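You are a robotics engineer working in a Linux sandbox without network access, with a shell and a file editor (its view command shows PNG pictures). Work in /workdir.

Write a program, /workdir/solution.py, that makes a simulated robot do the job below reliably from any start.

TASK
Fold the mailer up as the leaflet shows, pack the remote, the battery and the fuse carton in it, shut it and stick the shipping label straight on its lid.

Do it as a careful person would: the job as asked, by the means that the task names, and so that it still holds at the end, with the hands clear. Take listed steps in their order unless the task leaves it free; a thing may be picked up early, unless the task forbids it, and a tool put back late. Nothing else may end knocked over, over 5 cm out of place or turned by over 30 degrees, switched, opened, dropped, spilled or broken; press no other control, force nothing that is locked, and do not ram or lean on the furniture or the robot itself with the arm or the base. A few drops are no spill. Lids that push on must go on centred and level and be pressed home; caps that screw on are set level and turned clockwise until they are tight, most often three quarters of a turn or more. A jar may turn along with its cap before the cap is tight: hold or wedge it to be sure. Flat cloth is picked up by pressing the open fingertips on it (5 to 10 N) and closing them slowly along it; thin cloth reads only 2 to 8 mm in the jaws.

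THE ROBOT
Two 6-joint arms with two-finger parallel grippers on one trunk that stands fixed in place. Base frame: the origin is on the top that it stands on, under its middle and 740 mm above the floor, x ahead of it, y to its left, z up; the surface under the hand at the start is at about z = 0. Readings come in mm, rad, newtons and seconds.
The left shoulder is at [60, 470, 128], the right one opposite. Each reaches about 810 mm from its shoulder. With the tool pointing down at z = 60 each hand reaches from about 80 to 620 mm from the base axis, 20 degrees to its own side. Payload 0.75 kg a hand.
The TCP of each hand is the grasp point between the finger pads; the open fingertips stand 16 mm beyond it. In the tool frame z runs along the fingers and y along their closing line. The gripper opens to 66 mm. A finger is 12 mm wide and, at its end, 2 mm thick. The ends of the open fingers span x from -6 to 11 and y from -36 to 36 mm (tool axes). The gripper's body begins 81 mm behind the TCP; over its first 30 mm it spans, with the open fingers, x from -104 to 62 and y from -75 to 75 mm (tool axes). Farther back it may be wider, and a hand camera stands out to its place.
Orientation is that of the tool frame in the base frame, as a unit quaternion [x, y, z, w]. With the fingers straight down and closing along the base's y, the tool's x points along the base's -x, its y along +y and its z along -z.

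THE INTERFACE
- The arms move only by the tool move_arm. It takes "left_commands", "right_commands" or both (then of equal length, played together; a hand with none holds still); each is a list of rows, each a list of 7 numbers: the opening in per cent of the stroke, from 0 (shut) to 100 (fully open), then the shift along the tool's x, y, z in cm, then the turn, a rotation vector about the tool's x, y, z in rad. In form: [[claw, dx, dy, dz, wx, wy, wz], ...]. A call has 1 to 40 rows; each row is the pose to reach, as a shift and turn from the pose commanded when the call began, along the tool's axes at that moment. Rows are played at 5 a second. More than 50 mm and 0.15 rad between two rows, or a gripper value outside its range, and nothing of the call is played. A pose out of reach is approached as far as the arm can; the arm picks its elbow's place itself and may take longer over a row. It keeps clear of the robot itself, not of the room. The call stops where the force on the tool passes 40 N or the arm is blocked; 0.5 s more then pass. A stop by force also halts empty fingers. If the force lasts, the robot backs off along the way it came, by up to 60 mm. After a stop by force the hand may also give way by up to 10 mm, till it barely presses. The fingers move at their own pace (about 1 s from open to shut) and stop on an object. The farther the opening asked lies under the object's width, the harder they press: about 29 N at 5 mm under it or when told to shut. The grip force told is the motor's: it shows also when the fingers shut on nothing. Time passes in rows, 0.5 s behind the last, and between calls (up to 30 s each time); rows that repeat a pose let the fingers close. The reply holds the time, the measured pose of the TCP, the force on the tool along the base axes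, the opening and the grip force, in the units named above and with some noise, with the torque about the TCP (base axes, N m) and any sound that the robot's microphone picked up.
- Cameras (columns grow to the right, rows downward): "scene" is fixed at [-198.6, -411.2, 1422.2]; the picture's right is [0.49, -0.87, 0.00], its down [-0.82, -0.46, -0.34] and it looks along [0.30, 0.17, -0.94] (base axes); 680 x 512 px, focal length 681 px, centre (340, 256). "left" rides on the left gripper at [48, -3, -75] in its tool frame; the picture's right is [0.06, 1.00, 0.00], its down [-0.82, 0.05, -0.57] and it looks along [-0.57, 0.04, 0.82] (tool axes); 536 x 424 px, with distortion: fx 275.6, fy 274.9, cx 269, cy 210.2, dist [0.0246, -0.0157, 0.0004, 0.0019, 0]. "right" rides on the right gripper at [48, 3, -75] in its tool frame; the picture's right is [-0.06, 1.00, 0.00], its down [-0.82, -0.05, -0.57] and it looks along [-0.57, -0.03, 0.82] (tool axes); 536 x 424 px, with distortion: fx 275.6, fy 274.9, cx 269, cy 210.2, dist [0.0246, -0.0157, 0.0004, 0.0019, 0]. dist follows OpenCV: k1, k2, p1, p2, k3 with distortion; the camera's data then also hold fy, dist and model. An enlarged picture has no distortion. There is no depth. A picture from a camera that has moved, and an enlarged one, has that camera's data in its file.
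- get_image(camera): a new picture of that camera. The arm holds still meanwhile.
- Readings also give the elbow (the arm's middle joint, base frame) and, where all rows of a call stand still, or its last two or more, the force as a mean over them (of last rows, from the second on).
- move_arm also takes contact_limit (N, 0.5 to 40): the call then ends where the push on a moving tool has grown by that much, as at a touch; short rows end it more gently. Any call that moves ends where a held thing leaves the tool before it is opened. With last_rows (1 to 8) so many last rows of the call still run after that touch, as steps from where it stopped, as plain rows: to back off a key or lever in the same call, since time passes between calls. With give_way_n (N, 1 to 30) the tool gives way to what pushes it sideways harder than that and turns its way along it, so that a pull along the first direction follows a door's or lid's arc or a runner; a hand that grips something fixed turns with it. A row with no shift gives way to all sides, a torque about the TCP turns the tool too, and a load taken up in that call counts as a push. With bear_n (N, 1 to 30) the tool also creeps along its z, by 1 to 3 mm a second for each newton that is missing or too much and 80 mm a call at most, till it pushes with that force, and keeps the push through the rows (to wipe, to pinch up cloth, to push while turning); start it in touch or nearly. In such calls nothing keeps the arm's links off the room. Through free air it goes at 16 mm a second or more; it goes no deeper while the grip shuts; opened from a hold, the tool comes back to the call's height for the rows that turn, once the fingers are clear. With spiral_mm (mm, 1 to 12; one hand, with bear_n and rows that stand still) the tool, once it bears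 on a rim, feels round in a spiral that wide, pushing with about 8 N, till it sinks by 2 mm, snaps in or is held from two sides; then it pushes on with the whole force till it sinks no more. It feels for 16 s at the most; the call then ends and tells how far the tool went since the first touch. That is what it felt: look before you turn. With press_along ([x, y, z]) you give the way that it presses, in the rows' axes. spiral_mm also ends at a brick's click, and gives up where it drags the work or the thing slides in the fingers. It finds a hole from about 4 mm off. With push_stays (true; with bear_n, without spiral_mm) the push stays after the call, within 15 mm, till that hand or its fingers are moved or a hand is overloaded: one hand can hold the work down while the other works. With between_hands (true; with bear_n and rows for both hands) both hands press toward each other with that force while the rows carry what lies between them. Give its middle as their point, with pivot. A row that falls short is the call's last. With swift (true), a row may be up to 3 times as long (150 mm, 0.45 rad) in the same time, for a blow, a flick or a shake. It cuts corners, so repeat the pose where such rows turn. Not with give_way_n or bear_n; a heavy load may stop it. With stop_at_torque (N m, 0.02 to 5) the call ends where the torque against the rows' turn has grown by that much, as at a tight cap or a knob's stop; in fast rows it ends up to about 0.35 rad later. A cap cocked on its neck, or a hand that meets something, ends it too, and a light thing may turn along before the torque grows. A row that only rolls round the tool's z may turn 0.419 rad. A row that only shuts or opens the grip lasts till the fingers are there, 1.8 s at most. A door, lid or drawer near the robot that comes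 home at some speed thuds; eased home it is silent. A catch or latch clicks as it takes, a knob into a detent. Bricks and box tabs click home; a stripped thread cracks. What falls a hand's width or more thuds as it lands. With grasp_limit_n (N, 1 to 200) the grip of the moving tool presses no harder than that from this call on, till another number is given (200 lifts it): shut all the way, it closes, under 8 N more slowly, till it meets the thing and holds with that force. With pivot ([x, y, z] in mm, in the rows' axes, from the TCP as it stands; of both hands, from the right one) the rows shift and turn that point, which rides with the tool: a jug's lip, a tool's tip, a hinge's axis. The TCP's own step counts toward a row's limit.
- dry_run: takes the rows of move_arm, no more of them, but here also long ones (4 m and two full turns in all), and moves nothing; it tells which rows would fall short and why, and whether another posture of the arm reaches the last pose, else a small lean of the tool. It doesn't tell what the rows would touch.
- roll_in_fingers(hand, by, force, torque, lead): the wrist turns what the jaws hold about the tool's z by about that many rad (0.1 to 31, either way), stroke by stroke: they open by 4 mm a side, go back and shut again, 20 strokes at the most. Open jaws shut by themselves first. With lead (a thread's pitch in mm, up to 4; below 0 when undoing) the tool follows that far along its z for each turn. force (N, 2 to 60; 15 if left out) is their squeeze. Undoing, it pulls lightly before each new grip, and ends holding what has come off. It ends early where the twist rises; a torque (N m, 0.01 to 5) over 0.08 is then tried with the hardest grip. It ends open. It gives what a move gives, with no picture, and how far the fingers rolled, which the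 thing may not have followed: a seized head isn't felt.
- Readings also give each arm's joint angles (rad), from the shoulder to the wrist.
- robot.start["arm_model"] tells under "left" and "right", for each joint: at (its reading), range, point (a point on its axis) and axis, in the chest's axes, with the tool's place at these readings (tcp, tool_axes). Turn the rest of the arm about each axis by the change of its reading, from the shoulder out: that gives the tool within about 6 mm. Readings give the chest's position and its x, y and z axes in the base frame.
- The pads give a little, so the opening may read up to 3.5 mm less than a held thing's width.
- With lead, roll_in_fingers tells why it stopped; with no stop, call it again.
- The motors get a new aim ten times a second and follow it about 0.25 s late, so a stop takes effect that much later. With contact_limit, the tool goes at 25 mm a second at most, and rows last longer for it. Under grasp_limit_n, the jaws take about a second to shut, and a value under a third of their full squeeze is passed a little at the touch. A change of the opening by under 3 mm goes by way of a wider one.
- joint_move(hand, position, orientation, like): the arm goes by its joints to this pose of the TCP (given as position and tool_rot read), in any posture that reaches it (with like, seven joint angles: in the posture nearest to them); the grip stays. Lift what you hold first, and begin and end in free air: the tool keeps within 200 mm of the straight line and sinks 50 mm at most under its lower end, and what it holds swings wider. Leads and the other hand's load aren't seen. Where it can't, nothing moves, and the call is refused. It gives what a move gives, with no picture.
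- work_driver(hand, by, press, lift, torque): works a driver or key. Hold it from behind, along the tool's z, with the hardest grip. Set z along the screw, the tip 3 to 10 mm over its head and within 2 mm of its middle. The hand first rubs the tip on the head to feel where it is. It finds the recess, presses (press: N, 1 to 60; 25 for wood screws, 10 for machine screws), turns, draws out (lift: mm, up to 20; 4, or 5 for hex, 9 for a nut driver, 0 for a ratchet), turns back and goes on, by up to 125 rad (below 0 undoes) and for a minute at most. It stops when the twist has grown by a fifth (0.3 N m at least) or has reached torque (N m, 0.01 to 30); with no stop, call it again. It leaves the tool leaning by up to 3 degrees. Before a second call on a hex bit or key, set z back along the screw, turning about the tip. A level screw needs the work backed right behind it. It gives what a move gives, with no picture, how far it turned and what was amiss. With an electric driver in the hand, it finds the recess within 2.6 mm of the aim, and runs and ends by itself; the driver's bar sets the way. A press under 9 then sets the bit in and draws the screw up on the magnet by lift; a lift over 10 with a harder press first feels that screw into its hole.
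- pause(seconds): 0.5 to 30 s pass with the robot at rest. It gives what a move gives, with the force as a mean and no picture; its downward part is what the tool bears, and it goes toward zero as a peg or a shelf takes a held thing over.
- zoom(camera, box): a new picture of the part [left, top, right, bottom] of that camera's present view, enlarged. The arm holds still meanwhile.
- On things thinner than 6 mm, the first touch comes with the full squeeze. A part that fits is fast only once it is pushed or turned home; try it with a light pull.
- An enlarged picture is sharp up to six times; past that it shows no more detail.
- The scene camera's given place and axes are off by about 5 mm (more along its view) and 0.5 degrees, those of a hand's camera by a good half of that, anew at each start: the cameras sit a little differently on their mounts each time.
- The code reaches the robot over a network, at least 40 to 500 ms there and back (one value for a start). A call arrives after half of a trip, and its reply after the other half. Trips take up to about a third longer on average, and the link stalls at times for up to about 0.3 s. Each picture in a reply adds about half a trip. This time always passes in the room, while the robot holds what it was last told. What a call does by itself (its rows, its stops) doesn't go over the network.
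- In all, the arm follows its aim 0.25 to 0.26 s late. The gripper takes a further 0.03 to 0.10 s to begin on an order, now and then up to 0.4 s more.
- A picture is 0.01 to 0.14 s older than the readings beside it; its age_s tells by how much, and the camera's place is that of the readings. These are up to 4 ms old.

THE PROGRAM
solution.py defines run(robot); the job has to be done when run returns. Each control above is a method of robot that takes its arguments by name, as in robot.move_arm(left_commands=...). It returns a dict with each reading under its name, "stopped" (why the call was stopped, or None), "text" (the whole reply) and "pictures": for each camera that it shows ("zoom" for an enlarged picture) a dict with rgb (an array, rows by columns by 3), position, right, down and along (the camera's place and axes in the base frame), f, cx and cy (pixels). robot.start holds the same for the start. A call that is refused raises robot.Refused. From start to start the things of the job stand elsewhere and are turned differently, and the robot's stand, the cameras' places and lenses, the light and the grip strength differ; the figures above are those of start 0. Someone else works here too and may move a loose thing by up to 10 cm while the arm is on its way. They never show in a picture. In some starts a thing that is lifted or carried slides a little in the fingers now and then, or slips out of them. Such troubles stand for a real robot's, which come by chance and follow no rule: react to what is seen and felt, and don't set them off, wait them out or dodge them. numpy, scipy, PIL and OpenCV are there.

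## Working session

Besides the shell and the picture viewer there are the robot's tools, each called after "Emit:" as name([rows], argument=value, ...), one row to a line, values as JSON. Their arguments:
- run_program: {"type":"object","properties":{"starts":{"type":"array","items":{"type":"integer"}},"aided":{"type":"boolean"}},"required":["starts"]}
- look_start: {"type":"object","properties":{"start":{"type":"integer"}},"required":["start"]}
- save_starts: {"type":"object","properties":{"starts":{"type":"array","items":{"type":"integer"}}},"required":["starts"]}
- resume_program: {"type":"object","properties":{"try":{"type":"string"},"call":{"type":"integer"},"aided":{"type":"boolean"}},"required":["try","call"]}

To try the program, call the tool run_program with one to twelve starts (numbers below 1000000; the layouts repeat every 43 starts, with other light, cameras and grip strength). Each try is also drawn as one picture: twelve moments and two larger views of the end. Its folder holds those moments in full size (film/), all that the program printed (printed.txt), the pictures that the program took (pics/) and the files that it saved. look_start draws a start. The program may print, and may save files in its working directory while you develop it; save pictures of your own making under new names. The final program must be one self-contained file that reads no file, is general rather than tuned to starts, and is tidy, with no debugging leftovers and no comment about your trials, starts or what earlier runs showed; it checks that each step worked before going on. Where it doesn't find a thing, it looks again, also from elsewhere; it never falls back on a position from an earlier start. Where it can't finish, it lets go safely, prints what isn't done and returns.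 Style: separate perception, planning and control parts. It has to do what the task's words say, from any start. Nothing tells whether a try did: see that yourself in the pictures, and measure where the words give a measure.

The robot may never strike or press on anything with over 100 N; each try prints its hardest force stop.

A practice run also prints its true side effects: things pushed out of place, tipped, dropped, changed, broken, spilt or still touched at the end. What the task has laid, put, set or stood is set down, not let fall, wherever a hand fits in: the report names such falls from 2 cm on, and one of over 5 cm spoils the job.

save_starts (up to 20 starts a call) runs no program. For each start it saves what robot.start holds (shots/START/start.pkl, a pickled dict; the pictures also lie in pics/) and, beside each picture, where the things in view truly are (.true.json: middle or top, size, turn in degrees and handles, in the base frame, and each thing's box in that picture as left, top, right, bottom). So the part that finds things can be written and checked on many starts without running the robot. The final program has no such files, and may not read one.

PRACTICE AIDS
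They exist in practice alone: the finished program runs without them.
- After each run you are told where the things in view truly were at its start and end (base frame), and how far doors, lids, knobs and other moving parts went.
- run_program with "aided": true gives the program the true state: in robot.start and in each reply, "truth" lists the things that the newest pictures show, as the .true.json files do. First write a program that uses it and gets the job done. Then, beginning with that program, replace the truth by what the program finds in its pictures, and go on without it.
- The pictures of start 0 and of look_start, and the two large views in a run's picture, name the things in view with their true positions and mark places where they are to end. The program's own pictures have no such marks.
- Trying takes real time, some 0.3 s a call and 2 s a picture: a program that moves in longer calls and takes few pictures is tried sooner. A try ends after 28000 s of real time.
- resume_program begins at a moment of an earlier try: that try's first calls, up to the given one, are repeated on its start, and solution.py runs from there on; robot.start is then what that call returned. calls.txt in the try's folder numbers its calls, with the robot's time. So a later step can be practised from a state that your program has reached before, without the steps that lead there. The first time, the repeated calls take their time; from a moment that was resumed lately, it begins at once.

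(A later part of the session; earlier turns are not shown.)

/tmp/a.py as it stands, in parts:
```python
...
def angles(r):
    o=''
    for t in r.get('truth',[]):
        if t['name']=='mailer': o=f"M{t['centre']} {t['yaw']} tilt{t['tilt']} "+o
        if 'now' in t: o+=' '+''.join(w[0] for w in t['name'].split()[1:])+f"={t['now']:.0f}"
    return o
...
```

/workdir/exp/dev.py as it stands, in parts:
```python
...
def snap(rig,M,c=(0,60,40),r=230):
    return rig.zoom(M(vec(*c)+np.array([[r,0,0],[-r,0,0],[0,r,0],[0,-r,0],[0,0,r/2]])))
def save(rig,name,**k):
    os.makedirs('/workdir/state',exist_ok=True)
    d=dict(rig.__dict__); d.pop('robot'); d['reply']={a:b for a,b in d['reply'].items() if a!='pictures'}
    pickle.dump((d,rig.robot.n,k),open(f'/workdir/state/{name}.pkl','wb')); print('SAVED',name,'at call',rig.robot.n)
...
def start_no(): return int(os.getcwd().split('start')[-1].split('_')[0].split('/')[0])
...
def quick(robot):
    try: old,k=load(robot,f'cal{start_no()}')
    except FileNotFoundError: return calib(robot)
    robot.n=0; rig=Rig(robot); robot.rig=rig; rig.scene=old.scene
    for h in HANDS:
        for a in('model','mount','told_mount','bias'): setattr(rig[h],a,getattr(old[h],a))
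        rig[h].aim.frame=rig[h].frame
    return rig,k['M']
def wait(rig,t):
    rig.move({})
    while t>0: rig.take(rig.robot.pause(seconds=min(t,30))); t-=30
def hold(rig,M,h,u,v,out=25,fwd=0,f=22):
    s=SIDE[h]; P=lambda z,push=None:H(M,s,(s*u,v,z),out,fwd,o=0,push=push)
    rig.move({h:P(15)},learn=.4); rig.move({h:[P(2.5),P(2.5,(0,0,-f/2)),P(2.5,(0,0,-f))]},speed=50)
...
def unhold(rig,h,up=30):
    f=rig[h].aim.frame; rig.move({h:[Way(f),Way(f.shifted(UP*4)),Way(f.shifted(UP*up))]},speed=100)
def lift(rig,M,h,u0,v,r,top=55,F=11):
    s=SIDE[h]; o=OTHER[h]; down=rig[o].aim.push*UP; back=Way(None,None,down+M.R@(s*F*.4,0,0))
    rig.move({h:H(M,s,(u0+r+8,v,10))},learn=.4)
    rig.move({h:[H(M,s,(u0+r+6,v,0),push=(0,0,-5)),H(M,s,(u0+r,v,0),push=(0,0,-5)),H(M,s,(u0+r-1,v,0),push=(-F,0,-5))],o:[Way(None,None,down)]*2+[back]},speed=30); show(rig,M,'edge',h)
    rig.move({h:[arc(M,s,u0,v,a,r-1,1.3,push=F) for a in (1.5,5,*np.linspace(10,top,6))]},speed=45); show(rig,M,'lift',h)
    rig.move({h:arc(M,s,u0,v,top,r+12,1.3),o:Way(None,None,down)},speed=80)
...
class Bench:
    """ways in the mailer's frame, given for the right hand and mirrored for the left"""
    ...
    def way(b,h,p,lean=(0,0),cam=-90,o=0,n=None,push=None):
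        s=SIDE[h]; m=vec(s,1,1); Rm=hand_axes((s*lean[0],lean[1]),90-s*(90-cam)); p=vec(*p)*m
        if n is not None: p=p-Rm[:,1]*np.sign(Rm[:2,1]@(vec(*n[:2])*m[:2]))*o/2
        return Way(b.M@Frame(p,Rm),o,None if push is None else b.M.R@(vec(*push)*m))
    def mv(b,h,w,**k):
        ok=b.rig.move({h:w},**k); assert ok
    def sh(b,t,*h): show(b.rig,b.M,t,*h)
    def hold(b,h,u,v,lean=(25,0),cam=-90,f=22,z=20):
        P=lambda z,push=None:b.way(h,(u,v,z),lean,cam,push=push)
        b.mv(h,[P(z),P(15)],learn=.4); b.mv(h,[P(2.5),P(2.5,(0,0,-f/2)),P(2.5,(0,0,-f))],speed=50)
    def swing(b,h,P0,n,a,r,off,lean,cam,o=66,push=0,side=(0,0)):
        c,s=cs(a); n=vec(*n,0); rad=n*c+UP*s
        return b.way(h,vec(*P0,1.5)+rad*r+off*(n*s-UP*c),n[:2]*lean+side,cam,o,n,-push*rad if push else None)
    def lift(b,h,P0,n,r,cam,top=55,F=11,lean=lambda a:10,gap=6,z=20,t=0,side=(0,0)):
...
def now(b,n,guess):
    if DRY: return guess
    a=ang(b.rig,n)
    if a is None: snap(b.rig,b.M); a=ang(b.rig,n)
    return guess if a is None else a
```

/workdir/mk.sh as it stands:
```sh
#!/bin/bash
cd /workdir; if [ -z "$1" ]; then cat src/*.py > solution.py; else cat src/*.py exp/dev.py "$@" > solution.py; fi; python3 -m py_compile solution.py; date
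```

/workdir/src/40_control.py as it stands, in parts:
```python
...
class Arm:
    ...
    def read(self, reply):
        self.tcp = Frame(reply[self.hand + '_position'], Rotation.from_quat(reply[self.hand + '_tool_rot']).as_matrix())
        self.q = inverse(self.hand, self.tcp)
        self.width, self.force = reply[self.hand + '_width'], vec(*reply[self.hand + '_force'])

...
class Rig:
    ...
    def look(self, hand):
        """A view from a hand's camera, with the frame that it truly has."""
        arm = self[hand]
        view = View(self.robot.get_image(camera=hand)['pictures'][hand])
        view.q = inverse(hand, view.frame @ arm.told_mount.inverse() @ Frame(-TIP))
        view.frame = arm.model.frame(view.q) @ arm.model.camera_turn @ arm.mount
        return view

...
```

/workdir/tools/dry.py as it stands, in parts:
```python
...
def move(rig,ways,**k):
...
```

```bash
cd /workdir && cat src/20_perception.py tools/dry.py tools/last.sh; ls runs runs/* | head -80; cat shots/22/pics/*scene*.true.json | head -150
```

```text
# ======================================================================
# Perception
# ======================================================================
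class View:
    """A picture with its lens and the frame (right, down, along) that it was taken from."""

    def __init__(self, picture, frame=None):
        self.rgb = picture['rgb']
        self.focal = vec(picture['f'], picture.get('fy', picture['f']))
        self.centre = vec(picture['cx'], picture['cy']) - 0.5
        self.dist = picture.get('dist')
        U, _, V = np.linalg.svd(np.c_[picture['right'], picture['down'], picture['along']])
        self.frame = frame or Frame(picture['position'], U @ V)
        self.smooth = cv2.GaussianBlur(self.rgb.astype('f4'), (0, 0), 0.7)
        red, green, blue = np.moveaxis(self.smooth, -1, 0)
        self.redness = red - green
        self.hue = self.redness / (red + green + 10)
        self.warmth = (green - blue) / (green + blue + 10)

    def project(self, points, frame=None):
        X = (frame or self.frame).local(points)
        depth = np.maximum(X[..., 2], 1)
        x, y = X[..., 0] / depth, X[..., 1] / depth
        if self.dist is not None:
            k1, k2, p1, p2, _ = self.dist
            r = np.minimum(x * x + y * y, 2)
            gain, near = 1 + k1 * r + k2 * r * r, r < 2
            x, y = (x * gain + near * (2 * p1 * x * y + p2 * (r + 2 * x * x)),
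                    y * gain + near * (p1 * (r + 2 * y * y) + 2 * p2 * x * y))
        return np.stack([x, y], -1) * self.focal + self.centre

    def card(self):
        return (self.hue > 0.05) & (self.warmth > 0.08) & (self.warmth < 0.4)

    def table(self):
        return self.hue < -0.06

    def from_above(self, image, grid):
        """The image's values at a grid of places; zero where these are out of view."""
        at = self.project(grid).astype('f4')
        return cv2.remap(image.astype('f4'), at[..., 0], at[..., 1], cv2.INTER_LINEAR)


def sample(image, at):
    return map_coordinates(image, [at[..., 1], at[..., 0]], order=1, cval=np.nan)


def along_edges(outline, step, shortest=9):
    """Points spread along a closed outline, and the outline's direction at each."""
    points, directions = [], []
    for a, b in zip(outline, np.roll(outline, -1, 0)):
        length = np.linalg.norm(b - a)
        if length >= shortest:
            count = max(1, int(length / step))
            points += [a + (b - a) * (i + 0.5) / count for i in range(count)]
            directions += [(b - a) / length] * count
    return np.array(points), np.array(directions)


def edge_normals(view, points, directions, outward, frame=None):
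    """Where edge points show in the picture, and the edge's outward normal there."""
    at = view.project(points, frame)
    t = view.project(points + directions, frame) - at
    normal = np.c_[t[:, 1], -t[:, 0]] / np.maximum(np.linalg.norm(t, axis=1), 1e-9)[:, None]
    return at, normal * np.sign(((view.project(points + outward, frame) - at) * normal).sum(1))[:, None]


def peaks(strength, offsets):
    """Each row's highest value and its place, found between the samples."""
    i = np.clip(strength.argmax(1), 1, len(offsets) - 2)
    a, b, c = (strength[np.arange(len(i)), i + k] for k in (-1, 0, 1))
    fine = np.clip((c - a) / np.maximum(2 * (2 * b - a - c), 1e-6), -0.5, 0.5)
    return b, offsets[i] + fine * (offsets[1] - offsets[0])


def table_grid(step, z):
    x, y = np.meshgrid(np.arange(-250, 900, step), np.arange(-750, 750, step))
    return np.stack([x, y, np.full(x.shape, z)], -1).astype(float)


def search_blank(view):
    """The flat mailer's rough frame, and the share of it that shows as card."""
    step, half = 8, 42
    grid = table_grid(step, CARD)
    score = view.from_above(view.card().astype('f4') - view.table(), grid)
    best = (-np.inf,)
    for yaw in np.arange(0, 360, 4) * DEG:
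        shape = np.zeros((2 * half + 1, 2 * half + 1), 'f4')
        cv2.fillPoly(shape, [np.round((BLANK @ rot_z(yaw)[:2, :2].T / step + half) * 16).astype('i4')], 1, shift=4)
        pattern = 2 * shape - cv2.dilate(shape, np.ones((7, 7)))
        match = cv2.filter2D(score, -1, pattern / np.abs(pattern).sum(), borderType=cv2.BORDER_CONSTANT)
        row, column = np.unravel_index(match.argmax(), match.shape)
        best = max(best, (match.max(), *grid[row, column, :2], yaw))
    return on_table(*best[1:]), best[0]


def blank_edges(view, mailer, reach, frame=None):
    """Points of the flat mailer's outline, where its edge shows near each, and the edge's normal."""
    flat, ahead = along_edges(BLANK, 5)
    points = mailer(np.c_[flat, np.zeros(len(flat))])
    directions = np.c_[ahead, np.zeros(len(flat))] @ mailer.R.T
    outward = np.cross(directions, UP)
    points[:, 2] = CARD * ((((frame or view.frame).p - points) * outward).sum(1) < 0)
    at, normal = edge_normals(view, points, directions, outward, frame)
    offsets = np.arange(-reach - 3, reach + 3.1, 0.5)
    line = at[:, None] + offsets[None, :, None] * normal[:, None]
    redness, hue = sample(view.redness, line), sample(view.hue, line)
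    drop = np.where((hue[:, :-12] > 0.04) & (hue[:, 12:] < -0.04), redness[:, 5:-7] - redness[:, 7:-5], 0)
    strength, offset = peaks(np.nan_to_num(drop), offsets[6:-6])
    found = strength > 2
    return points[found], (at + offset[:, None] * normal)[found], normal[found]


def fit_blank(view, mailer, reaches):
    """Moves the flat mailer's frame till its outline lies on the picture's edges."""
    for reach in reaches:
        points, seen, normal = blank_edges(view, mailer, reach)
        flat = mailer.local(points)

        def misfit(x):
            return ((view.project(on_table(x[0], x[1], x[2] / 200)(flat)) - seen) * normal).sum(1)

        if len(points) < 20:
            return None
        x = least_squares(misfit, vec(*mailer.p[:2], mailer.yaw * 200), loss='cauchy', f_scale=reach / 5).x
        mailer = on_table(x[0], x[1], x[2] / 200)
    return mailer


def locate_camera(view, mailer, reaches=(40, 25, 15, 8, 4, 3)):
    """The camera's true frame, from the flat mailer's outline, and the weights of that frame's errors."""
    frame = view.frame
    for reach in reaches:
        points, seen, normal = blank_edges(view, mailer, reach, frame)
        if len(points) < 60:
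            return None

        def moved(x):
            return Frame(frame.p + x[:3], rot(x[3:] / 300) @ frame.R)

        def misfit(x):
            return np.r_[((view.project(points, moved(x)) - seen) * normal).sum(1), x * 0.02]

        fit = least_squares(misfit, np.zeros(6), loss='cauchy', f_scale=max(reach / 6, 0.6), max_nfev=12)
        frame = moved(fit.x)
    if np.median(np.abs(fit.fun)) > 0.6:
        return None
    spread = np.linalg.inv(fit.jac.T @ fit.jac) + np.eye(6) * 0.3 ** 2
    return frame, np.linalg.cholesky(np.linalg.inv(spread)).T


def finger_outline(opening):
    """The edges of both fingers that the hand's camera sees against the ground, in the hand's frame."""
    points, directions, outward = [], [], []
    for s in (1, -1):
        for start, ahead, out, steps in (((-5, 0, 0), (1, 0, 0), (0, -1, 1), np.arange(2, 8.1, 0.5)),
                                         ((-5, 0, 0), (-0.36, 0.114, -1), (-1, -1, 0), np.arange(2, 25, 2)),
                                         ((5, 1.5, 0), (0.27, 0.45, -1), (1, 0, 0), np.arange(2, 25, 2))):
            mirror = vec(1, s, 1)
            points += [(vec(*start) + (0, opening / 2, 0) + vec(*ahead) * k) * mirror for k in steps]
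            directions += [vec(*ahead) * mirror] * len(steps)
            outward += [vec(*out) * mirror] * len(steps)
    return np.array(points), np.array(directions), np.array(outward)


def fit_mount(views, mount, opening):
    """The camera's frame in its hand's frame, from where the dark fingers show."""
    brightest = np.log(np.max([view.smooth[..., :2].sum(-1) for view in views], 0) + 30)
    points, directions, outward = finger_outline(opening)
    for reach in (28, 14, 6, 3):
        at, normal = edge_normals(views[0], points, directions, outward, mount)
        offsets = np.arange(-reach - 1, reach + 1.1, 0.5)
        level = sample(brightest if reach > 6 else np.exp(brightest), at[:, None] + offsets[None, :, None] * normal[:, None])
        _, offset = peaks(np.nan_to_num(level[:, 4:] - level[:, :-4]), offsets[2:-2])

        def misfit(x):
            return ((views[0].project(points, mount.shifted(x)) - at) * normal).sum(1) - offset

        mount = mount.shifted(least_squares(misfit, np.zeros(3), loss='soft_l1', f_scale=reach / 6).x)
    return mount


class ArmModel:
    """Where a hand truly is for the angles that its motors read."""
    SPREAD = vec(15, 15, 15, 50, 40, 50, 6, 6, 6, 5, 5, 3, 5, 5, 5, 5)

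    def __init__(self, hand, errors=np.zeros(16)):
        self.hand, self.errors = hand, errors
        tilt = rot(vec(*errors[9:11], 0) / 1000)
        self.stand = Frame(errors[6:9] + SHOULDER[hand] - tilt @ SHOULDER[hand], tilt)
        self.camera_turn = Frame(R=rot(errors[13:16] / 1000))

    def offsets(self, q):
        out = UPPER_ARM * np.sin(q[1] + CRANK) + FOREARM * np.sin(q[1] + q[2])
        sag = vec(0, self.errors[11] * (out - 400) / 100, 0, 0, self.errors[12] * np.sin(q[1] + q[2] + q[4]), 0)
        return (self.errors[:6] + sag) / 1000

    def frame(self, q):
        return self.stand @ forward(self.hand, q + self.offsets(q)) @ Frame(TIP)

    def angles(self, frame):
        q = inverse(self.hand, self.stand.inverse() @ frame @ Frame(-TIP))
        return q - self.offsets(q - self.offsets(q))


def fit_arms(sightings, mounts):
    """Both arms' errors, and the shift of the mailer, that explain where the cameras were found to be."""
    def unpack(x):
        return {'left': ArmModel('left', x[:16]), 'right': ArmModel('right', x[16:32])}, on_table(x[32], x[33], x[34] / 1000)

    def misfit(x):
        models, shift = unpack(x)
        rows = [x / np.r_[ArmModel.SPREAD, ArmModel.SPREAD, 20, 20, 20]]
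        for hand, q, found, weights in sightings:
            expected, found = models[hand].frame(q) @ models[hand].camera_turn @ mounts[hand], shift @ found
            rows.append(weights @ np.r_[expected.p - found.p, 300 * cv2.Rodrigues(expected.R @ found.R.T)[0].ravel()])
        return np.concatenate(rows)

    fit = least_squares(misfit, np.zeros(35), max_nfev=8, x_scale=100)
    fit = least_squares(misfit, fit.x, loss='soft_l1', f_scale=3, max_nfev=4)
    return (*unpack(fit.x), np.sqrt(np.mean(fit.fun ** 2)))


"""plays solution.py on a perfect robot; reports clearances and joint limits per call"""
import sys,os,pickle,numpy as np
start=int(sys.argv[1]); os.makedirs(f'/tmp/dry/start{start}',exist_ok=True)
src=open('/workdir/solution.py').read(); os.chdir(f'/tmp/dry/start{start}')
G={'__name__':'sol0'}; exec(compile(src,'solution.py','exec',optimize=1),G); globals().update({k:v for k,v in G.items() if k[0]!='_'})
class Fake:
    class Refused(Exception): pass
    def __init__(s):
        s.start=pickle.load(open(f'/workdir/shots/{start%43}/start.pkl','rb')); s.t=0
    def reply(s):
        r=dict(s.start); r['stopped']=None; r['text']='time_s'
        for h in HANDS:
            F=forward(h,RIG[0][h].wanted); r[h+'_position']=F.p; r[h+'_tool_rot']=Rotation.from_matrix(F.R).as_quat(); r[h+'_width']=RIG[0][h].aim.opening
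        return r
    def move_arm(s,**k): s.t+=len(k['left_commands'])/5+.8; return s.reply()
    def pause(s,seconds): s.t+=seconds; return s.reply()
RIG=[None]; trace=[]; fake=Fake(); BENCH=[None]
oc=Arm.command
def command(a,w):
    r=oc(a,w); trace.append((a.hand,w,a.wanted)); return r
Arm.command=command
om=Rig.move
def move(rig,ways,**k):
    RIG[0]=rig; trace.clear(); r=om(rig,ways,**k); o=''
    P={h:[(w,q) for hh,w,q in trace if hh==h] for h in HANDS}
    g=min(gap_between(hand_parts(a.frame,a.opening),hand_parts(b.frame,b.opening)) for (a,_),(b,_) in zip(*P.values()))
    if g<15: o+=f' HANDS {g:.0f}'
    for h in ways:
        Q=np.array([q for _,q in P[h]])
        for j in range(6):
            if Q[:,j].min()<JOINT_LOW[j]+.08 or Q[:,j].max()>JOINT_HIGH[j]: o+=f' {h[0]}q{j} {Q[:,j].min():.2f}..{Q[:,j].max():.2f}'
        if len(Q)>1 and np.abs(np.diff(Q,axis=0)).max()>.35: o+=f' {h[0]}jump {np.abs(np.diff(Q,axis=0)).max():.2f}'
        z=min(w.frame(s.points)[:,2].min() for w,_ in P[h] for s in GRIPPER)
        if z<20: o+=f' {h[0]}low {z:.0f}'
        b=BENCH[0]
        if b:
            fr=panel_frames(b.angles)
            for n in PANELS:
                if np.allclose(fr[n].R,np.eye(3)): continue
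                g=min(gap_between(hand_parts(w.frame,w.opening),[(b.M@fr[n],PANEL_SOLIDS[n])]) for w,_ in P[h])
                if g<4: o+=f' {h[0]}:{n} {g:.0f}'
    if o:
        import traceback; fs=[f for f in traceback.extract_stack() if f.filename=='solution.py']; f=[f for f in fs if f.name not in('mv','both')][-1]
        print(f'#{rig.robot.n} {f.name}: {src.splitlines()[f.lineno-1].strip()[:50]} ->',o)
    return r
Rig.move=move
ob=Bench.__init__
def bi(b,*a): ob(b,*a); BENCH[0]=b
Bench.__init__=bi
Rig.look=Rig.zoom=lambda *a,**k:None
G['show']=G['save']=lambda *a,**k:None; G['DRY']=True
import builtins; G['print']=lambda *a:builtins.print(*a) if str(a[0]).strip() else None
G['run'](fake); print('sim time',round(fake.t))
#!/bin/bash
cd /workdir; N=$(ls runs | tail -1 | cut -c1-3); for R in runs/${N}_*; do echo "== $R"; grep -v '^ *$' $R/printed.txt | cut -c1-${1:-260}; done; date
runs:
004_start25
005_start13
006_start22
006_start34
006_start42
007_start22
008_start22
009_start108
009_start22
009_start65
010_start22
010_start65
011_start108
011_start22
011_start65
012_start108
012_start22
012_start65
013_start108
013_start22
013_start65
014_start108
014_start22
014_start65
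015_start108
015_start22
015_start65

runs/004_start25:
calls.txt
film
film.png
pics
printed.txt
solution.py

runs/005_start13:
calls.txt
film
film.png
pics
printed.txt
solution.py

runs/006_start22:
calls.txt
film
film.png
id.pkl
pics
printed.txt
solution.py

runs/006_start34:
calls.txt
film
film.png
id.pkl
pics
printed.txt
solution.py

runs/006_start42:
calls.txt
film
film.png
id.pkl
pics
printed.txt
solution.py

runs/007_start22:
calls.txt
film
film.png
log.pkl
pics
printed.txt
solution.py
{"time_s": 0.0, "things": [{"name": "mailer", "centre": [288.0, 51.0, 2.0], "size": [196.0, 118.0, 3.0], "yaw": -89.0, "tilt": 0, "foot_top_z": [0.0, 3.0], "box": [260, 214, 354, 294]}, {"name": "remote", "centre": [536.0, 276.0, 8.0], "size": [48.0, 100.0, 16.0], "yaw": 75.0, "tilt": 0, "foot_top_z": [0.0, 17.0], "box": [269, 116, 308, 150]}, {"name": "mailer inside", "top": [292.0, 51.0, 3.0], "size": [152.0, 91.0], "yaw": -89.0}, {"name": "battery", "centre": [314.0, 396.0, 8.0], "size": [40.0, 66.0, 16.0], "yaw": -126.0, "tilt": 0, "foot_top_z": [0.0, 16.0], "box": [185, 163, 215, 186]}, {"name": "fuse carton", "centre": [160.0, 280.0, 8.0], "size": [42.0, 60.0, 16.0], "yaw": -49.0, "tilt": 0, "foot_top_z": [0.0, 16.0], "box": [188, 232, 208, 259]}, {"name": "shipping label", "centre": [275.0, -359.0, 75.0], "size": [58.0, 80.0, 0.0], "yaw": -71.0, "tilt": 0, "foot_top_z": [75.0, 76.0], "box": [461, 326, 477, 367]}, {"name": "mailer right back ear", "centre": [384.0, -69.0, 2.0], "handles": [[380.0, -89.0, 2.0]], "moves": "turns", "axis": [-1.0, -0.02, 0.0], "pivot": [386.0, -42.0, 2.0], "now": 0.0, "shut_open": [90.0, 0.0], "box": [354, 231, 379, 262]}, {"name": "mailer right outer wall", "centre": [291.0, -83.0, 2.0], "moves": "turns", "axis": [-1.0, -0.02, 0.0], "pivot": [290.0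, -47.0, 2.0], "now": -0.0, "shut_open": [90.0, 0.0], "box": [328, 253, 380, 310]}, {"name": "mailer right wall top", "centre": [292.0, -122.0, 2.0], "moves": "turns", "axis": [-1.0, -0.02, 0.0], "pivot": [292.0, -118.0, 2.0], "now": 0.0, "shut_open": [90.0, 0.0], "box": [355, 269, 381, 309]}, {"name": "mailer back wall", "centre": [383.0, 53.0, 2.0], "moves": "turns", "axis": [0.02, -1.0, 0.0], "pivot": [347.0, 52.0, 2.0], "now": -0.0, "shut_open": [90.0, 0.0], "box": [288, 192, 365, 252]}, {"name": "mailer right inner wall", "centre": [293.0, -160.0, 2.0], "handles": [[293.0, -187.0, 2.0]], "moves": "turns", "axis": [-1.0, -0.02, 0.0], "pivot": [292.0, -125.0, 2.0], "now": 0.0, "shut_open": [90.0, 0.0], "box": [357, 270, 399, 324]}, {"name": "mailer right lid wing", "centre": [478.0, -59.0, 2.0], "handles": [[490.0, -86.0, 2.0]], "moves": "turns", "axis": [-1.0, -0.02, 0.0], "pivot": [476.0, -33.0, 2.0], "now": 0.0, "shut_open": [90.0, 0.0]}, {"name": "mailer right front ear", "centre": [198.0, -72.0, 2.0], "handles": [[202.0, -93.0, 2.0]], "moves": "turns", "axis": [-1.0, -0.02, 0.0], "pivot": [195.0, -46.0, 2.0], "now": -0.0, "shut_open": [90.0, 0.0], "box": [311, 294, 345, 324]}, {"name": "mailer lid", "centre": [476.0, 55.0, 2.0], "moves": "turns", "axis": [0.02, -1.0, 0.0], "pivot": [418.0, 53.0, 2.0], "now": -0.0, "shut_open": [90.0, 0.0], "box": [306, 160, 389, 209]}, {"name": "mailer front wall", "centre": [194.0, 49.0, 2.0], "moves": "turns", "axis": [-0.02, 1.0, 0.0], "pivot": [229.0, 50.0, 2.0], "now": 0.0, "shut_open": [90.0, 0.0], "box": [243, 252, 327, 318]}, {"name": "mailer left inner wall", "centre": [284.0, 262.0, 2.0], "handles": [[284.0, 289.0, 2.0]], "moves": "turns", "axis": [1.0, 0.02, 0.0], "pivot": [285.0, 227.0, 2.0], "now": 0.0, "shut_open":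 [90.0, 0.0], "box": [212, 188, 260, 235]}]}
```

View /workdir/start0/pics/000_scene.png

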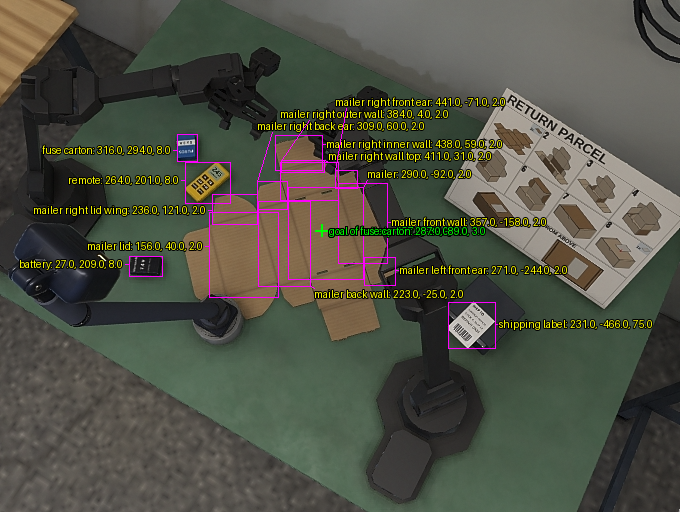

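```bash
cd /workdir && cat > exp/e10.py <<'EOF'
def back_wall(b,top):
    rig=b.rig; unhold(rig,L,60)
    rig.move({R:[b.way(R,(130,20,130),(10,0),-90,66),b.way(R,(106,135,70),(0,10),0,66,(0,1))],L:b.way(L,(125,0,60),(25,0))})
    b.hold(L,85,10,(30,0)); rig.look(R)
    b.lift(R,(107,59),(0,1),67.3,0,80,lean=lambda a:10-a*.45,gap=4.5,t=3)
    b.mv(R,b.way(R,(170,40,130),(10,-20),0,66,(0,1)))
    a=b.angles['back']=now(b,'back wall',35); b.sh('rest'); assert a>15
    unhold(rig,L); b.hold(L,200,0,(20,0))
    P=lambda a,u,off=6:b.swing(R,(u,59),(0,1),a,140,off,15,-90,0,side=(55,0))
    b.mv(R,[b.way(R,(200,90,120),(30,0),-90,0),P(a,175,30),P(a,122,30)]); b.sh('under',R); b.angles['back']=0
    b.mv(R,[P(x,122,np.interp(x,(40,90),(25,5))) for x in np.linspace(a+15,top,7)],speed=110); b.sh('over',R); snap(rig,b.M)
    wait(rig,4)
    b.mv(R,[P(x,122) for x in np.linspace(top-15,75,4)]+[P(75,190)]); b.angles['back']=88; b.sh('rest',R)
def front_wall(b,top):
    rig=b.rig
    rig.move({R:[b.way(R,(190,-60,120),(25,0)),b.way(R,(75,-136,60),(0,-10),0,66,(0,-1))],L:b.way(L,(60,0,60),(25,0))})
    b.hold(L,10,25,(35,5),-90); rig.look(R)
    b.lift(R,(60,-59),(0,-1),70.5,0)
    a=now(b,'front wall',20); assert a>10
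    A=lambda a:b.swing(R,(75,-59),(0,-1),a,56,1.5,22,0)
    b.mv(R,[b.way(R,(75,-140,z),(0,-22),0,66,(0,-1)) for z in (55,6)])
    unhold(rig,L); b.hold(L,50,35,(30,5),-90)
    b.mv(R,[A(4)]+[A(x) for x in np.linspace(25,top,8)],speed=80); b.sh('over',R); wait(rig,4)
    b.mv(R,[A(x) for x in np.linspace(top-20,65,4)]); b.angles['front']=88; b.sh('rest',R)
    b.mv(R,b.way(R,(75,-90,100),(0,-22),0,66,(0,-1)))
def main(robot):
    rig,M=quick(robot); var=(start_no()-22)//43; b=Bench(rig,M)
    front_wall(b,(140,146,152)[var]); save(rig,f'front{start_no()}',M=M)
    back_wall(b,(140,144,148)[var]); snap(rig,M); save(rig,f'walls{start_no()}',M=M)
EOF
./mk.sh exp/e10.py && python3 tools/dry.py 22
```

```text
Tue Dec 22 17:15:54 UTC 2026
#31 back_wall: b.mv(R,[b.way(R,(200,90,120),(30,0),-90,0),P(a,175 ->  r:('wing', 1) -3
real 1 s
sim time 87
```

```bash
cd /workdir && ls runs | tail -3 && tail -30 solution.py | cut -c1-150
```

```text
015_start108
015_start22
015_start65
    return guess if a is None else a
def back_wall(b,top):
    rig=b.rig; unhold(rig,L,60)
    rig.move({R:[b.way(R,(130,20,130),(10,0),-90,66),b.way(R,(106,135,70),(0,10),0,66,(0,1))],L:b.way(L,(125,0,60),(25,0))})
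    b.hold(L,85,10,(30,0)); rig.look(R)
    b.lift(R,(107,59),(0,1),67.3,0,80,lean=lambda a:10-a*.45,gap=4.5,t=3)
    b.mv(R,b.way(R,(170,40,130),(10,-20),0,66,(0,1)))
    a=b.angles['back']=now(b,'back wall',35); b.sh('rest'); assert a>15
    unhold(rig,L); b.hold(L,200,0,(20,0))
    P=lambda a,u,off=6:b.swing(R,(u,59),(0,1),a,140,off,15,-90,0,side=(55,0))
    b.mv(R,[b.way(R,(200,90,120),(30,0),-90,0),P(a,175,30),P(a,122,30)]); b.sh('under',R); b.angles['back']=0
    b.mv(R,[P(x,122,np.interp(x,(40,90),(25,5))) for x in np.linspace(a+15,top,7)],speed=110); b.sh('over',R); snap(rig,b.M)
    wait(rig,4)
    b.mv(R,[P(x,122) for x in np.linspace(top-15,75,4)]+[P(75,190)]); b.angles['back']=88; b.sh('rest',R)
def front_wall(b,top):
    rig=b.rig
    rig.move({R:[b.way(R,(190,-60,120),(25,0)),b.way(R,(75,-136,60),(0,-10),0,66,(0,-1))],L:b.way(L,(60,0,60),(25,0))})
    b.hold(L,10,25,(35,5),-90); rig.look(R)
    b.lift(R,(60,-59),(0,-1),70.5,0)
    a=now(b,'front wall',20); assert a>10
    A=lambda a:b.swing(R,(75,-59),(0,-1),a,56,1.5,22,0)
    b.mv(R,[b.way(R,(75,-140,z),(0,-22),0,66,(0,-1)) for z in (55,6)])
    unhold(rig,L); b.hold(L,50,35,(30,5),-90)
    b.mv(R,[A(4)]+[A(x) for x in np.linspace(25,top,8)],speed=80); b.sh('over',R); wait(rig,4)
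    b.mv(R,[A(x) for x in np.linspace(top-20,65,4)]); b.angles['front']=88; b.sh('rest',R)
    b.mv(R,b.way(R,(75,-90,100),(0,-22),0,66,(0,-1)))
def main(robot):
    rig,M=quick(robot); var=(start_no()-22)//43; b=Bench(rig,M)
    front_wall(b,(140,146,152)[var]); save(rig,f'front{start_no()}',M=M)
    back_wall(b,(140,144,148)[var]); snap(rig,M); save(rig,f'walls{start_no()}',M=M)
```

Emit:
run_program(starts=[22,65,108], aided=true)

```text
start 22: the program ran to its end; ended at 16 s after 8 calls; force stops 0; side effects: return mailer is still touched; picture: runs/016_start22/film.png
truly, at the start (base frame, mm): mailer middle [288.0, 51.0, 2.0], turned -89.0 degrees; remote middle [536.0, 276.0, 8.0], turned 75.0 degrees; mailer inside top [292.0, 51.0, 3.0], turned -89.0 degrees; battery middle [314.0, 396.0, 8.0], turned -126.0 degrees; fuse carton middle [160.0, 280.0, 8.0], turned -49.0 degrees; shipping label middle [275.0, -359.0, 75.0], turned -71.0 degrees; mailer right back ear middle [384.0, -69.0, 2.0], turned to 0.0 degrees (shut 90.0, open 0.0); mailer right outer wall middle [291.0, -83.0, 2.0], turned to -0.0 degrees (shut 90.0, open 0.0); mailer right wall top middle [292.0, -122.0, 2.0], turned to 0.0 degrees (shut 90.0, open 0.0); mailer back wall middle [383.0, 53.0, 2.0], turned to -0.0 degrees (shut 90.0, open 0.0); mailer right inner wall middle [293.0, -160.0, 2.0], turned to 0.0 degrees (shut 90.0, open 0.0); mailer right lid wing middle [478.0, -59.0, 2.0], turned to 0.0 degrees (shut 90.0, open 0.0); mailer right front ear middle [198.0, -72.0, 2.0], turned to -0.0 degrees (shut 90.0, open 0.0); mailer lid middle [476.0, 55.0, 2.0], turned to -0.0 degrees (shut 90.0, open 0.0); mailer front wall middle [194.0, 49.0,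 2.0], turned to 0.0 degrees (shut 90.0, open 0.0); mailer left inner wall middle [284.0, 262.0, 2.0], turned to 0.0 degrees (shut 90.0, open 0.0)
truly, at the end (base frame, mm): mailer middle [292.0, 50.0, 2.0], turned -87.0 degrees; remote middle [536.0, 276.0, 8.0], turned 75.0 degrees; mailer inside top [296.0, 50.0, 3.0], turned -87.0 degrees; battery middle [314.0, 396.0, 8.0], turned -126.0 degrees; fuse carton middle [160.0, 280.0, 8.0], turned -49.0 degrees; shipping label middle [275.0, -359.0, 75.0], turned -71.0 degrees; mailer back wall middle [386.0, 55.0, 2.0], turned to 0.0 degrees (shut 90.0, open 0.0); mailer front wall middle [198.0, 45.0, 3.0], turned to 2.5 degrees (shut 90.0, open 0.0); mailer right front ear middle [205.0, -76.0, 3.0], turned to 0.1 degrees (shut 90.0, open 0.0); mailer left outer wall middle [285.0, 184.0, 2.0], turned to 0.4 degrees (shut 90.0, open 0.0); mailer left back ear middle [378.0, 176.0, 2.0], turned to 0.0 degrees (shut 90.0, open 0.0); mailer right outer wall middle [299.0, -84.0, 2.0], turned to 0.2 degrees (shut 90.0, open 0.0); mailer right back ear middle [391.0, -66.0, 2.0], turned to 0.1 degrees (shut 90.0, open 0.0); mailer left wall top middle [283.0, 223.0, 2.0], turned to -0.0 degrees (shut 90.0, open 0.0); mailer left front ear middle [192.0, 166.0, 3.0], turned to 0.0 degrees (shut 90.0, open 0.0); mailer lid middle [479.0, 60.0, 2.0], turned to -0.0 degrees (shut 90.0, open 0.0)
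truly, parts that move: mailer right back ear turns from 90 (shut) to 0 (open) degrees: 0 at the start, 0 to 0.1 on the way, 0.1 at the end; mailer right outer wall turns from 90 (shut) to 0 (open) degrees: -0 at the start, -0 to 0.2 on the way, 0.2 at the end; mailer right wall top turns from 90 (shut) to 0 (open) degrees: 0 at the start, -0.1 to 0 on the way, -0.1 at the end; mailer back wall turns from 90 (shut) to 0 (open) degrees: -0 at the start, -0 to -0 on the way, 0 at the end; mailer right inner wall turns from 90 (shut) to 0 (open) degrees: 0 at the start, 0 to 0 on the way, 0 at the end; mailer right lid wing turns from 90 (shut) to 0 (open) degrees: 0 at the start, 0 to 0 on the way, 0 at the end; mailer right front ear turns from 90 (shut) to 0 (open) degrees: -0 at the start, -0 to 0.1 on the way, 0.1 at the end; mailer lid turns from 90 (shut) to 0 (open) degrees: -0 at the start, -0 to -0 on the way, -0 at the end
#6 edge: r[ 61.3 -96.  5.5] e[ 1.3 -0. -0.2] F[ 12 -13  7] w66 | M[289, 51, 2] -89 t0
#7 lift: r[ 66.1 -56.8 51.5] e[ 6.1 10.6 -12. ] F[ 1 -1 -4] w66 | M[292, 50, 2] -87 t0 fw=2
#8 let: r[ 60.1 -70.  64. ] e[ 0.1 1.4 -5.2] F[ 0 0 -3] w66 | M[292, 50, 2] -87 t0 fw=2
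ASSERT a=now(b,'front wall',20); assert a>10
real 31 s

start 65: the program ran to its end; ended at 18 s after 8 calls; force stops 0; side effects: return mailer is still touched; picture: runs/016_start65/film.png
truly, at the start (base frame, mm): mailer middle [288.0, 51.0, 2.0], turned -89.0 degrees; remote middle [536.0, 276.0, 8.0], turned 75.0 degrees; mailer inside top [292.0, 51.0, 3.0], turned -89.0 degrees; battery middle [314.0, 396.0, 8.0], turned -126.0 degrees; fuse carton middle [160.0, 280.0, 8.0], turned -49.0 degrees; shipping label middle [275.0, -359.0, 75.0], turned -71.0 degrees; mailer right back ear middle [384.0, -69.0, 2.0], turned to 0.0 degrees (shut 90.0, open 0.0); mailer right outer wall middle [291.0, -83.0, 2.0], turned to -0.0 degrees (shut 90.0, open 0.0); mailer back wall middle [383.0, 53.0, 2.0], turned to -0.0 degrees (shut 90.0, open 0.0); mailer right wall top middle [292.0, -122.0, 2.0], turned to 0.0 degrees (shut 90.0, open 0.0); mailer right lid wing middle [478.0, -59.0, 2.0], turned to 0.0 degrees (shut 90.0, open 0.0); mailer right inner wall middle [293.0, -160.0, 2.0], turned to 0.0 degrees (shut 90.0, open 0.0); mailer lid middle [476.0, 55.0, 2.0], turned to -0.0 degrees (shut 90.0, open 0.0); mailer right front ear middle [198.0, -72.0, 2.0], turned to -0.0 degrees (shut 90.0, open 0.0); mailer front wall middle [194.0, 49.0, 2.0], turned to 0.0 degrees (shut 90.0, open 0.0); mailer left back ear middle [379.0, 174.0, 2.0], turned to 0.0 degrees (shut 90.0, open 0.0)
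truly, at the end (base frame, mm): mailer middle [291.0, 51.0, 2.0], turned -87.0 degrees; remote middle [536.0, 276.0, 8.0], turned 75.0 degrees; mailer inside top [295.0, 51.0, 3.0], turned -87.0 degrees; battery middle [314.0, 396.0, 8.0], turned -126.0 degrees; fuse carton middle [160.0, 280.0, 8.0], turned -49.0 degrees; shipping label middle [275.0, -359.0, 75.0], turned -71.0 degrees; mailer back wall middle [386.0, 56.0, 2.0], turned to 0.0 degrees (shut 90.0, open 0.0); mailer front wall middle [197.0, 46.0, 2.0], turned to 0.0 degrees (shut 90.0, open 0.0); mailer right front ear middle [204.0, -75.0, 2.0], turned to 0.0 degrees (shut 90.0, open 0.0); mailer left outer wall middle [285.0, 185.0, 2.0], turned to 0.4 degrees (shut 90.0, open 0.0); mailer left back ear middle [378.0, 177.0, 2.0], turned to 0.0 degrees (shut 90.0, open 0.0); mailer right outer wall middle [298.0, -83.0, 2.0], turned to 0.1 degrees (shut 90.0, open 0.0); mailer right back ear middle [390.0, -66.0, 2.0], turned to 0.1 degrees (shut 90.0, open 0.0); mailer left wall top middle [283.0, 224.0, 2.0], turned to -0.0 degrees (shut 90.0, open 0.0); mailer lid middle [478.0, 60.0, 2.0], turned to -0.0 degrees (shut 90.0, open 0.0); mailer left front ear middle [192.0, 168.0, 2.0], turned to 0.0 degrees (shut 90.0, open 0.0)
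truly, parts that move: mailer right back ear turns from 90 (shut) to 0 (open) degrees: 0 at the start, 0 to 0.1 on the way, 0.1 at the end; mailer right outer wall turns from 90 (shut) to 0 (open) degrees: -0 at the start, -0 to 0.1 on the way, 0.1 at the end; mailer back wall turns from 90 (shut) to 0 (open) degrees: -0 at the start, -0 to 0.1 on the way, 0 at the end; mailer right wall top turns from 90 (shut) to 0 (open) degrees: 0 at the start, -0.1 to 0 on the way, -0.1 at the end; mailer right lid wing turns from 90 (shut) to 0 (open) degrees: 0 at the start, 0 to 0 on the way, 0 at the end; mailer right inner wall turns from 90 (shut) to 0 (open) degrees: 0 at the start, 0 to 0 on the way, 0 at the end; mailer lid turns from 90 (shut) to 0 (open) degrees: -0 at the start, -0.1 to -0 on the way, -0 at the end; mailer right front ear turns from 90 (shut) to 0 (open) degrees: -0 at the start, -0 to -0 on the way, 0 at the end
#6 edge: r[ 60.8 -94.4  5.5] e[ 0.8 1.6 -0.3] F[ 12 -14  7] w66 | M[289, 51, 2] -89 t0
#7 lift: r[ 65.4 -57.3 52.6] e[ 5.4 10.1 -10.9] F[ 2 -1 -4] w66 | M[291, 51, 2] -87 t0
#8 let: r[ 59.3 -71.1 64.7] e[-0.7 0.4 -4.4] F[ 1 -1 -4] w66 | M[291, 51, 2] -87 t0
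ASSERT a=now(b,'front wall',20); assert a>10
real 35 s

start 108: the program ran to its end; ended at 16 s after 8 calls; force stops 0; side effects: return mailer is still touched; picture: runs/016_start108/film.png
truly, at the start (base frame, mm): mailer middle [288.0, 51.0, 2.0], turned -89.0 degrees; remote middle [536.0, 276.0, 8.0], turned 75.0 degrees; mailer inside top [292.0, 51.0, 3.0], turned -89.0 degrees; battery middle [314.0, 396.0, 8.0], turned -126.0 degrees; fuse carton middle [160.0, 280.0, 8.0], turned -49.0 degrees; mailer right back ear middle [384.0, -69.0, 2.0], turned to 0.0 degrees (shut 90.0, open 0.0); mailer right outer wall middle [291.0, -83.0, 2.0], turned to -0.0 degrees (shut 90.0, open 0.0); mailer right wall top middle [292.0, -122.0, 2.0], turned to 0.0 degrees (shut 90.0, open 0.0); mailer back wall middle [383.0, 53.0, 2.0], turned to -0.0 degrees (shut 90.0, open 0.0); mailer right inner wall middle [293.0, -160.0, 2.0], turned to 0.0 degrees (shut 90.0, open 0.0); mailer right lid wing middle [478.0, -59.0, 2.0], turned to 0.0 degrees (shut 90.0, open 0.0); mailer right front ear middle [198.0, -72.0, 2.0], turned to -0.0 degrees (shut 90.0, open 0.0); mailer lid middle [476.0, 55.0, 2.0], turned to -0.0 degrees (shut 90.0, open 0.0); mailer front wall middle [194.0, 49.0, 2.0], turned to 0.0 degrees (shut 90.0, open 0.0); mailer left inner wall middle [284.0, 262.0, 2.0], turned to 0.0 degrees (shut 90.0, open 0.0); mailer left wall top middle [285.0, 224.0, 2.0], turned to 0.0 degrees (shut 90.0, open 0.0)
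truly, at the end (base frame, mm): mailer middle [292.0, 49.0, 2.0], turned -88.0 degrees; remote middle [536.0, 276.0, 8.0], turned 75.0 degrees; mailer inside top [296.0, 50.0, 3.0], turned -88.0 degrees; battery middle [314.0, 396.0, 8.0], turned -126.0 degrees; fuse carton middle [160.0, 280.0, 8.0], turned -49.0 degrees; shipping label middle [275.0, -359.0, 75.0], turned -71.0 degrees; mailer back wall middle [386.0, 53.0, 2.0], turned to 0.0 degrees (shut 90.0, open 0.0); mailer front wall middle [198.0, 45.0, 2.0], turned to 0.0 degrees (shut 90.0, open 0.0); mailer right front ear middle [204.0, -76.0, 2.0], turned to 0.0 degrees (shut 90.0, open 0.0); mailer left outer wall middle [286.0, 183.0, 2.0], turned to 0.1 degrees (shut 90.0, open 0.0); mailer left back ear middle [380.0, 175.0, 2.0], turned to 0.0 degrees (shut 90.0, open 0.0); mailer right outer wall middle [297.0, -85.0, 2.0], turned to 0.1 degrees (shut 90.0, open 0.0); mailer left wall top middle [285.0, 222.0, 2.0], turned to -0.0 degrees (shut 90.0, open 0.0); mailer left front ear middle [194.0, 167.0, 2.0], turned to 0.0 degrees (shut 90.0, open 0.0); mailer right back ear middle [390.0, -68.0, 2.0], turned to 0.0 degrees (shut 90.0, open 0.0); mailer lid middle [479.0, 57.0, 2.0], turned to -0.0 degrees (shut 90.0, open 0.0)
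truly, parts that move: mailer right back ear turns from 90 (shut) to 0 (open) degrees: 0 at the start, 0 to 0 on the way, 0 at the end; mailer right outer wall turns from 90 (shut) to 0 (open) degrees: -0 at the start, -0 to 0.1 on the way, 0.1 at the end; mailer right wall top turns from 90 (shut) to 0 (open) degrees: 0 at the start, 0 to 0 on the way, -0 at the end; mailer back wall turns from 90 (shut) to 0 (open) degrees: -0 at the start, -0 to 0.1 on the way, 0 at the end; mailer right inner wall turns from 90 (shut) to 0 (open) degrees: 0 at the start, 0 to 0 on the way, 0 at the end; mailer right lid wing turns from 90 (shut) to 0 (open) degrees: 0 at the start, 0 to 0 on the way, 0 at the end; mailer right front ear turns from 90 (shut) to 0 (open) degrees: -0 at the start, -0 to -0 on the way, 0 at the end; mailer lid turns from 90 (shut) to 0 (open) degrees: -0 at the start, -0.1 to -0 on the way, -0 at the end
#6 edge: r[ 61.3 -94.3  6.2] e[1.3 1.7 0.4] F[ 9 -12  8] w66 | M[289, 50, 2] -89 t0
#7 lift: r[ 66.7 -58.1 52.1] e[ 6.7  9.4 -11.3] F[ 1 -1 -4] w66 | M[292, 49, 2] -88 t0
#8 let: r[ 60.4 -71.6 64.6] e[ 0.4 -0.2 -4.5] F[ 2 0 -4] w66 | M[292, 49, 2] -88 t0
ASSERT a=now(b,'front wall',20); assert a>10
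real 32 s
```

```bash
cd /workdir && python3 - <<'EOF'
s=open('exp/e10.py').read()
s=s.replace("b.way(R,(75,-136,60),(0,-10),0,66,(0,-1))],L:b.way(L,(60,0,60),(25,0))})","b.way(R,(30,-136,60),(0,-10),0,66,(0,-1))],L:b.way(L,(30,20,60),(20,22))})")
s=s.replace("b.hold(L,10,25,(35,5),-90); rig.look(R)\n    b.lift(R,(60,-59),(0,-1),70.5,0)","b.hold(L,-30,0,(20,22),-90,f=(22,25,28)[b.var])\n    b.lift(R,(30,-59),(0,-1),70.5,0,F=(11,15,19)[b.var])")
s=s.replace("b=Bench(rig,M)","b=Bench(rig,M); b.var=var")
open('exp/e10.py','w').write(s)
EOF
./mk.sh exp/e10.py && python3 tools/dry.py 22
```

```text
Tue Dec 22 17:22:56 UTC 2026
#5 lift: rig.move({h:[W(r+gap,0,-5*UP),W(r,0,-5*UP),last],o ->  HANDS 12
#6 lift: b.mv(h,[b.swing(h,P0,n,a,r-1,1.3,lean(a),cam,push= ->  HANDS 2
#7 lift: rig.move({h:b.swing(h,P0,n,top,r+gap,1.3,lean(top) ->  HANDS 7
#31 back_wall: b.mv(R,[b.way(R,(200,90,120),(30,0),-90,0),P(a,175 ->  r:('wing', 1) -3
real 1 s
sim time 87
```

```bash
cd /workdir && sed -i 's/b.hold(L,-30,0,(20,22)/b.hold(L,-30,5,(20,28)/' exp/e10.py && ./mk.sh exp/e10.py && python3 tools/dry.py 22
```

```text
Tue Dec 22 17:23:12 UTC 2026
#31 back_wall: b.mv(R,[b.way(R,(200,90,120),(30,0),-90,0),P(a,175 ->  r:('wing', 1) -3
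real 1 s
sim time 87
```

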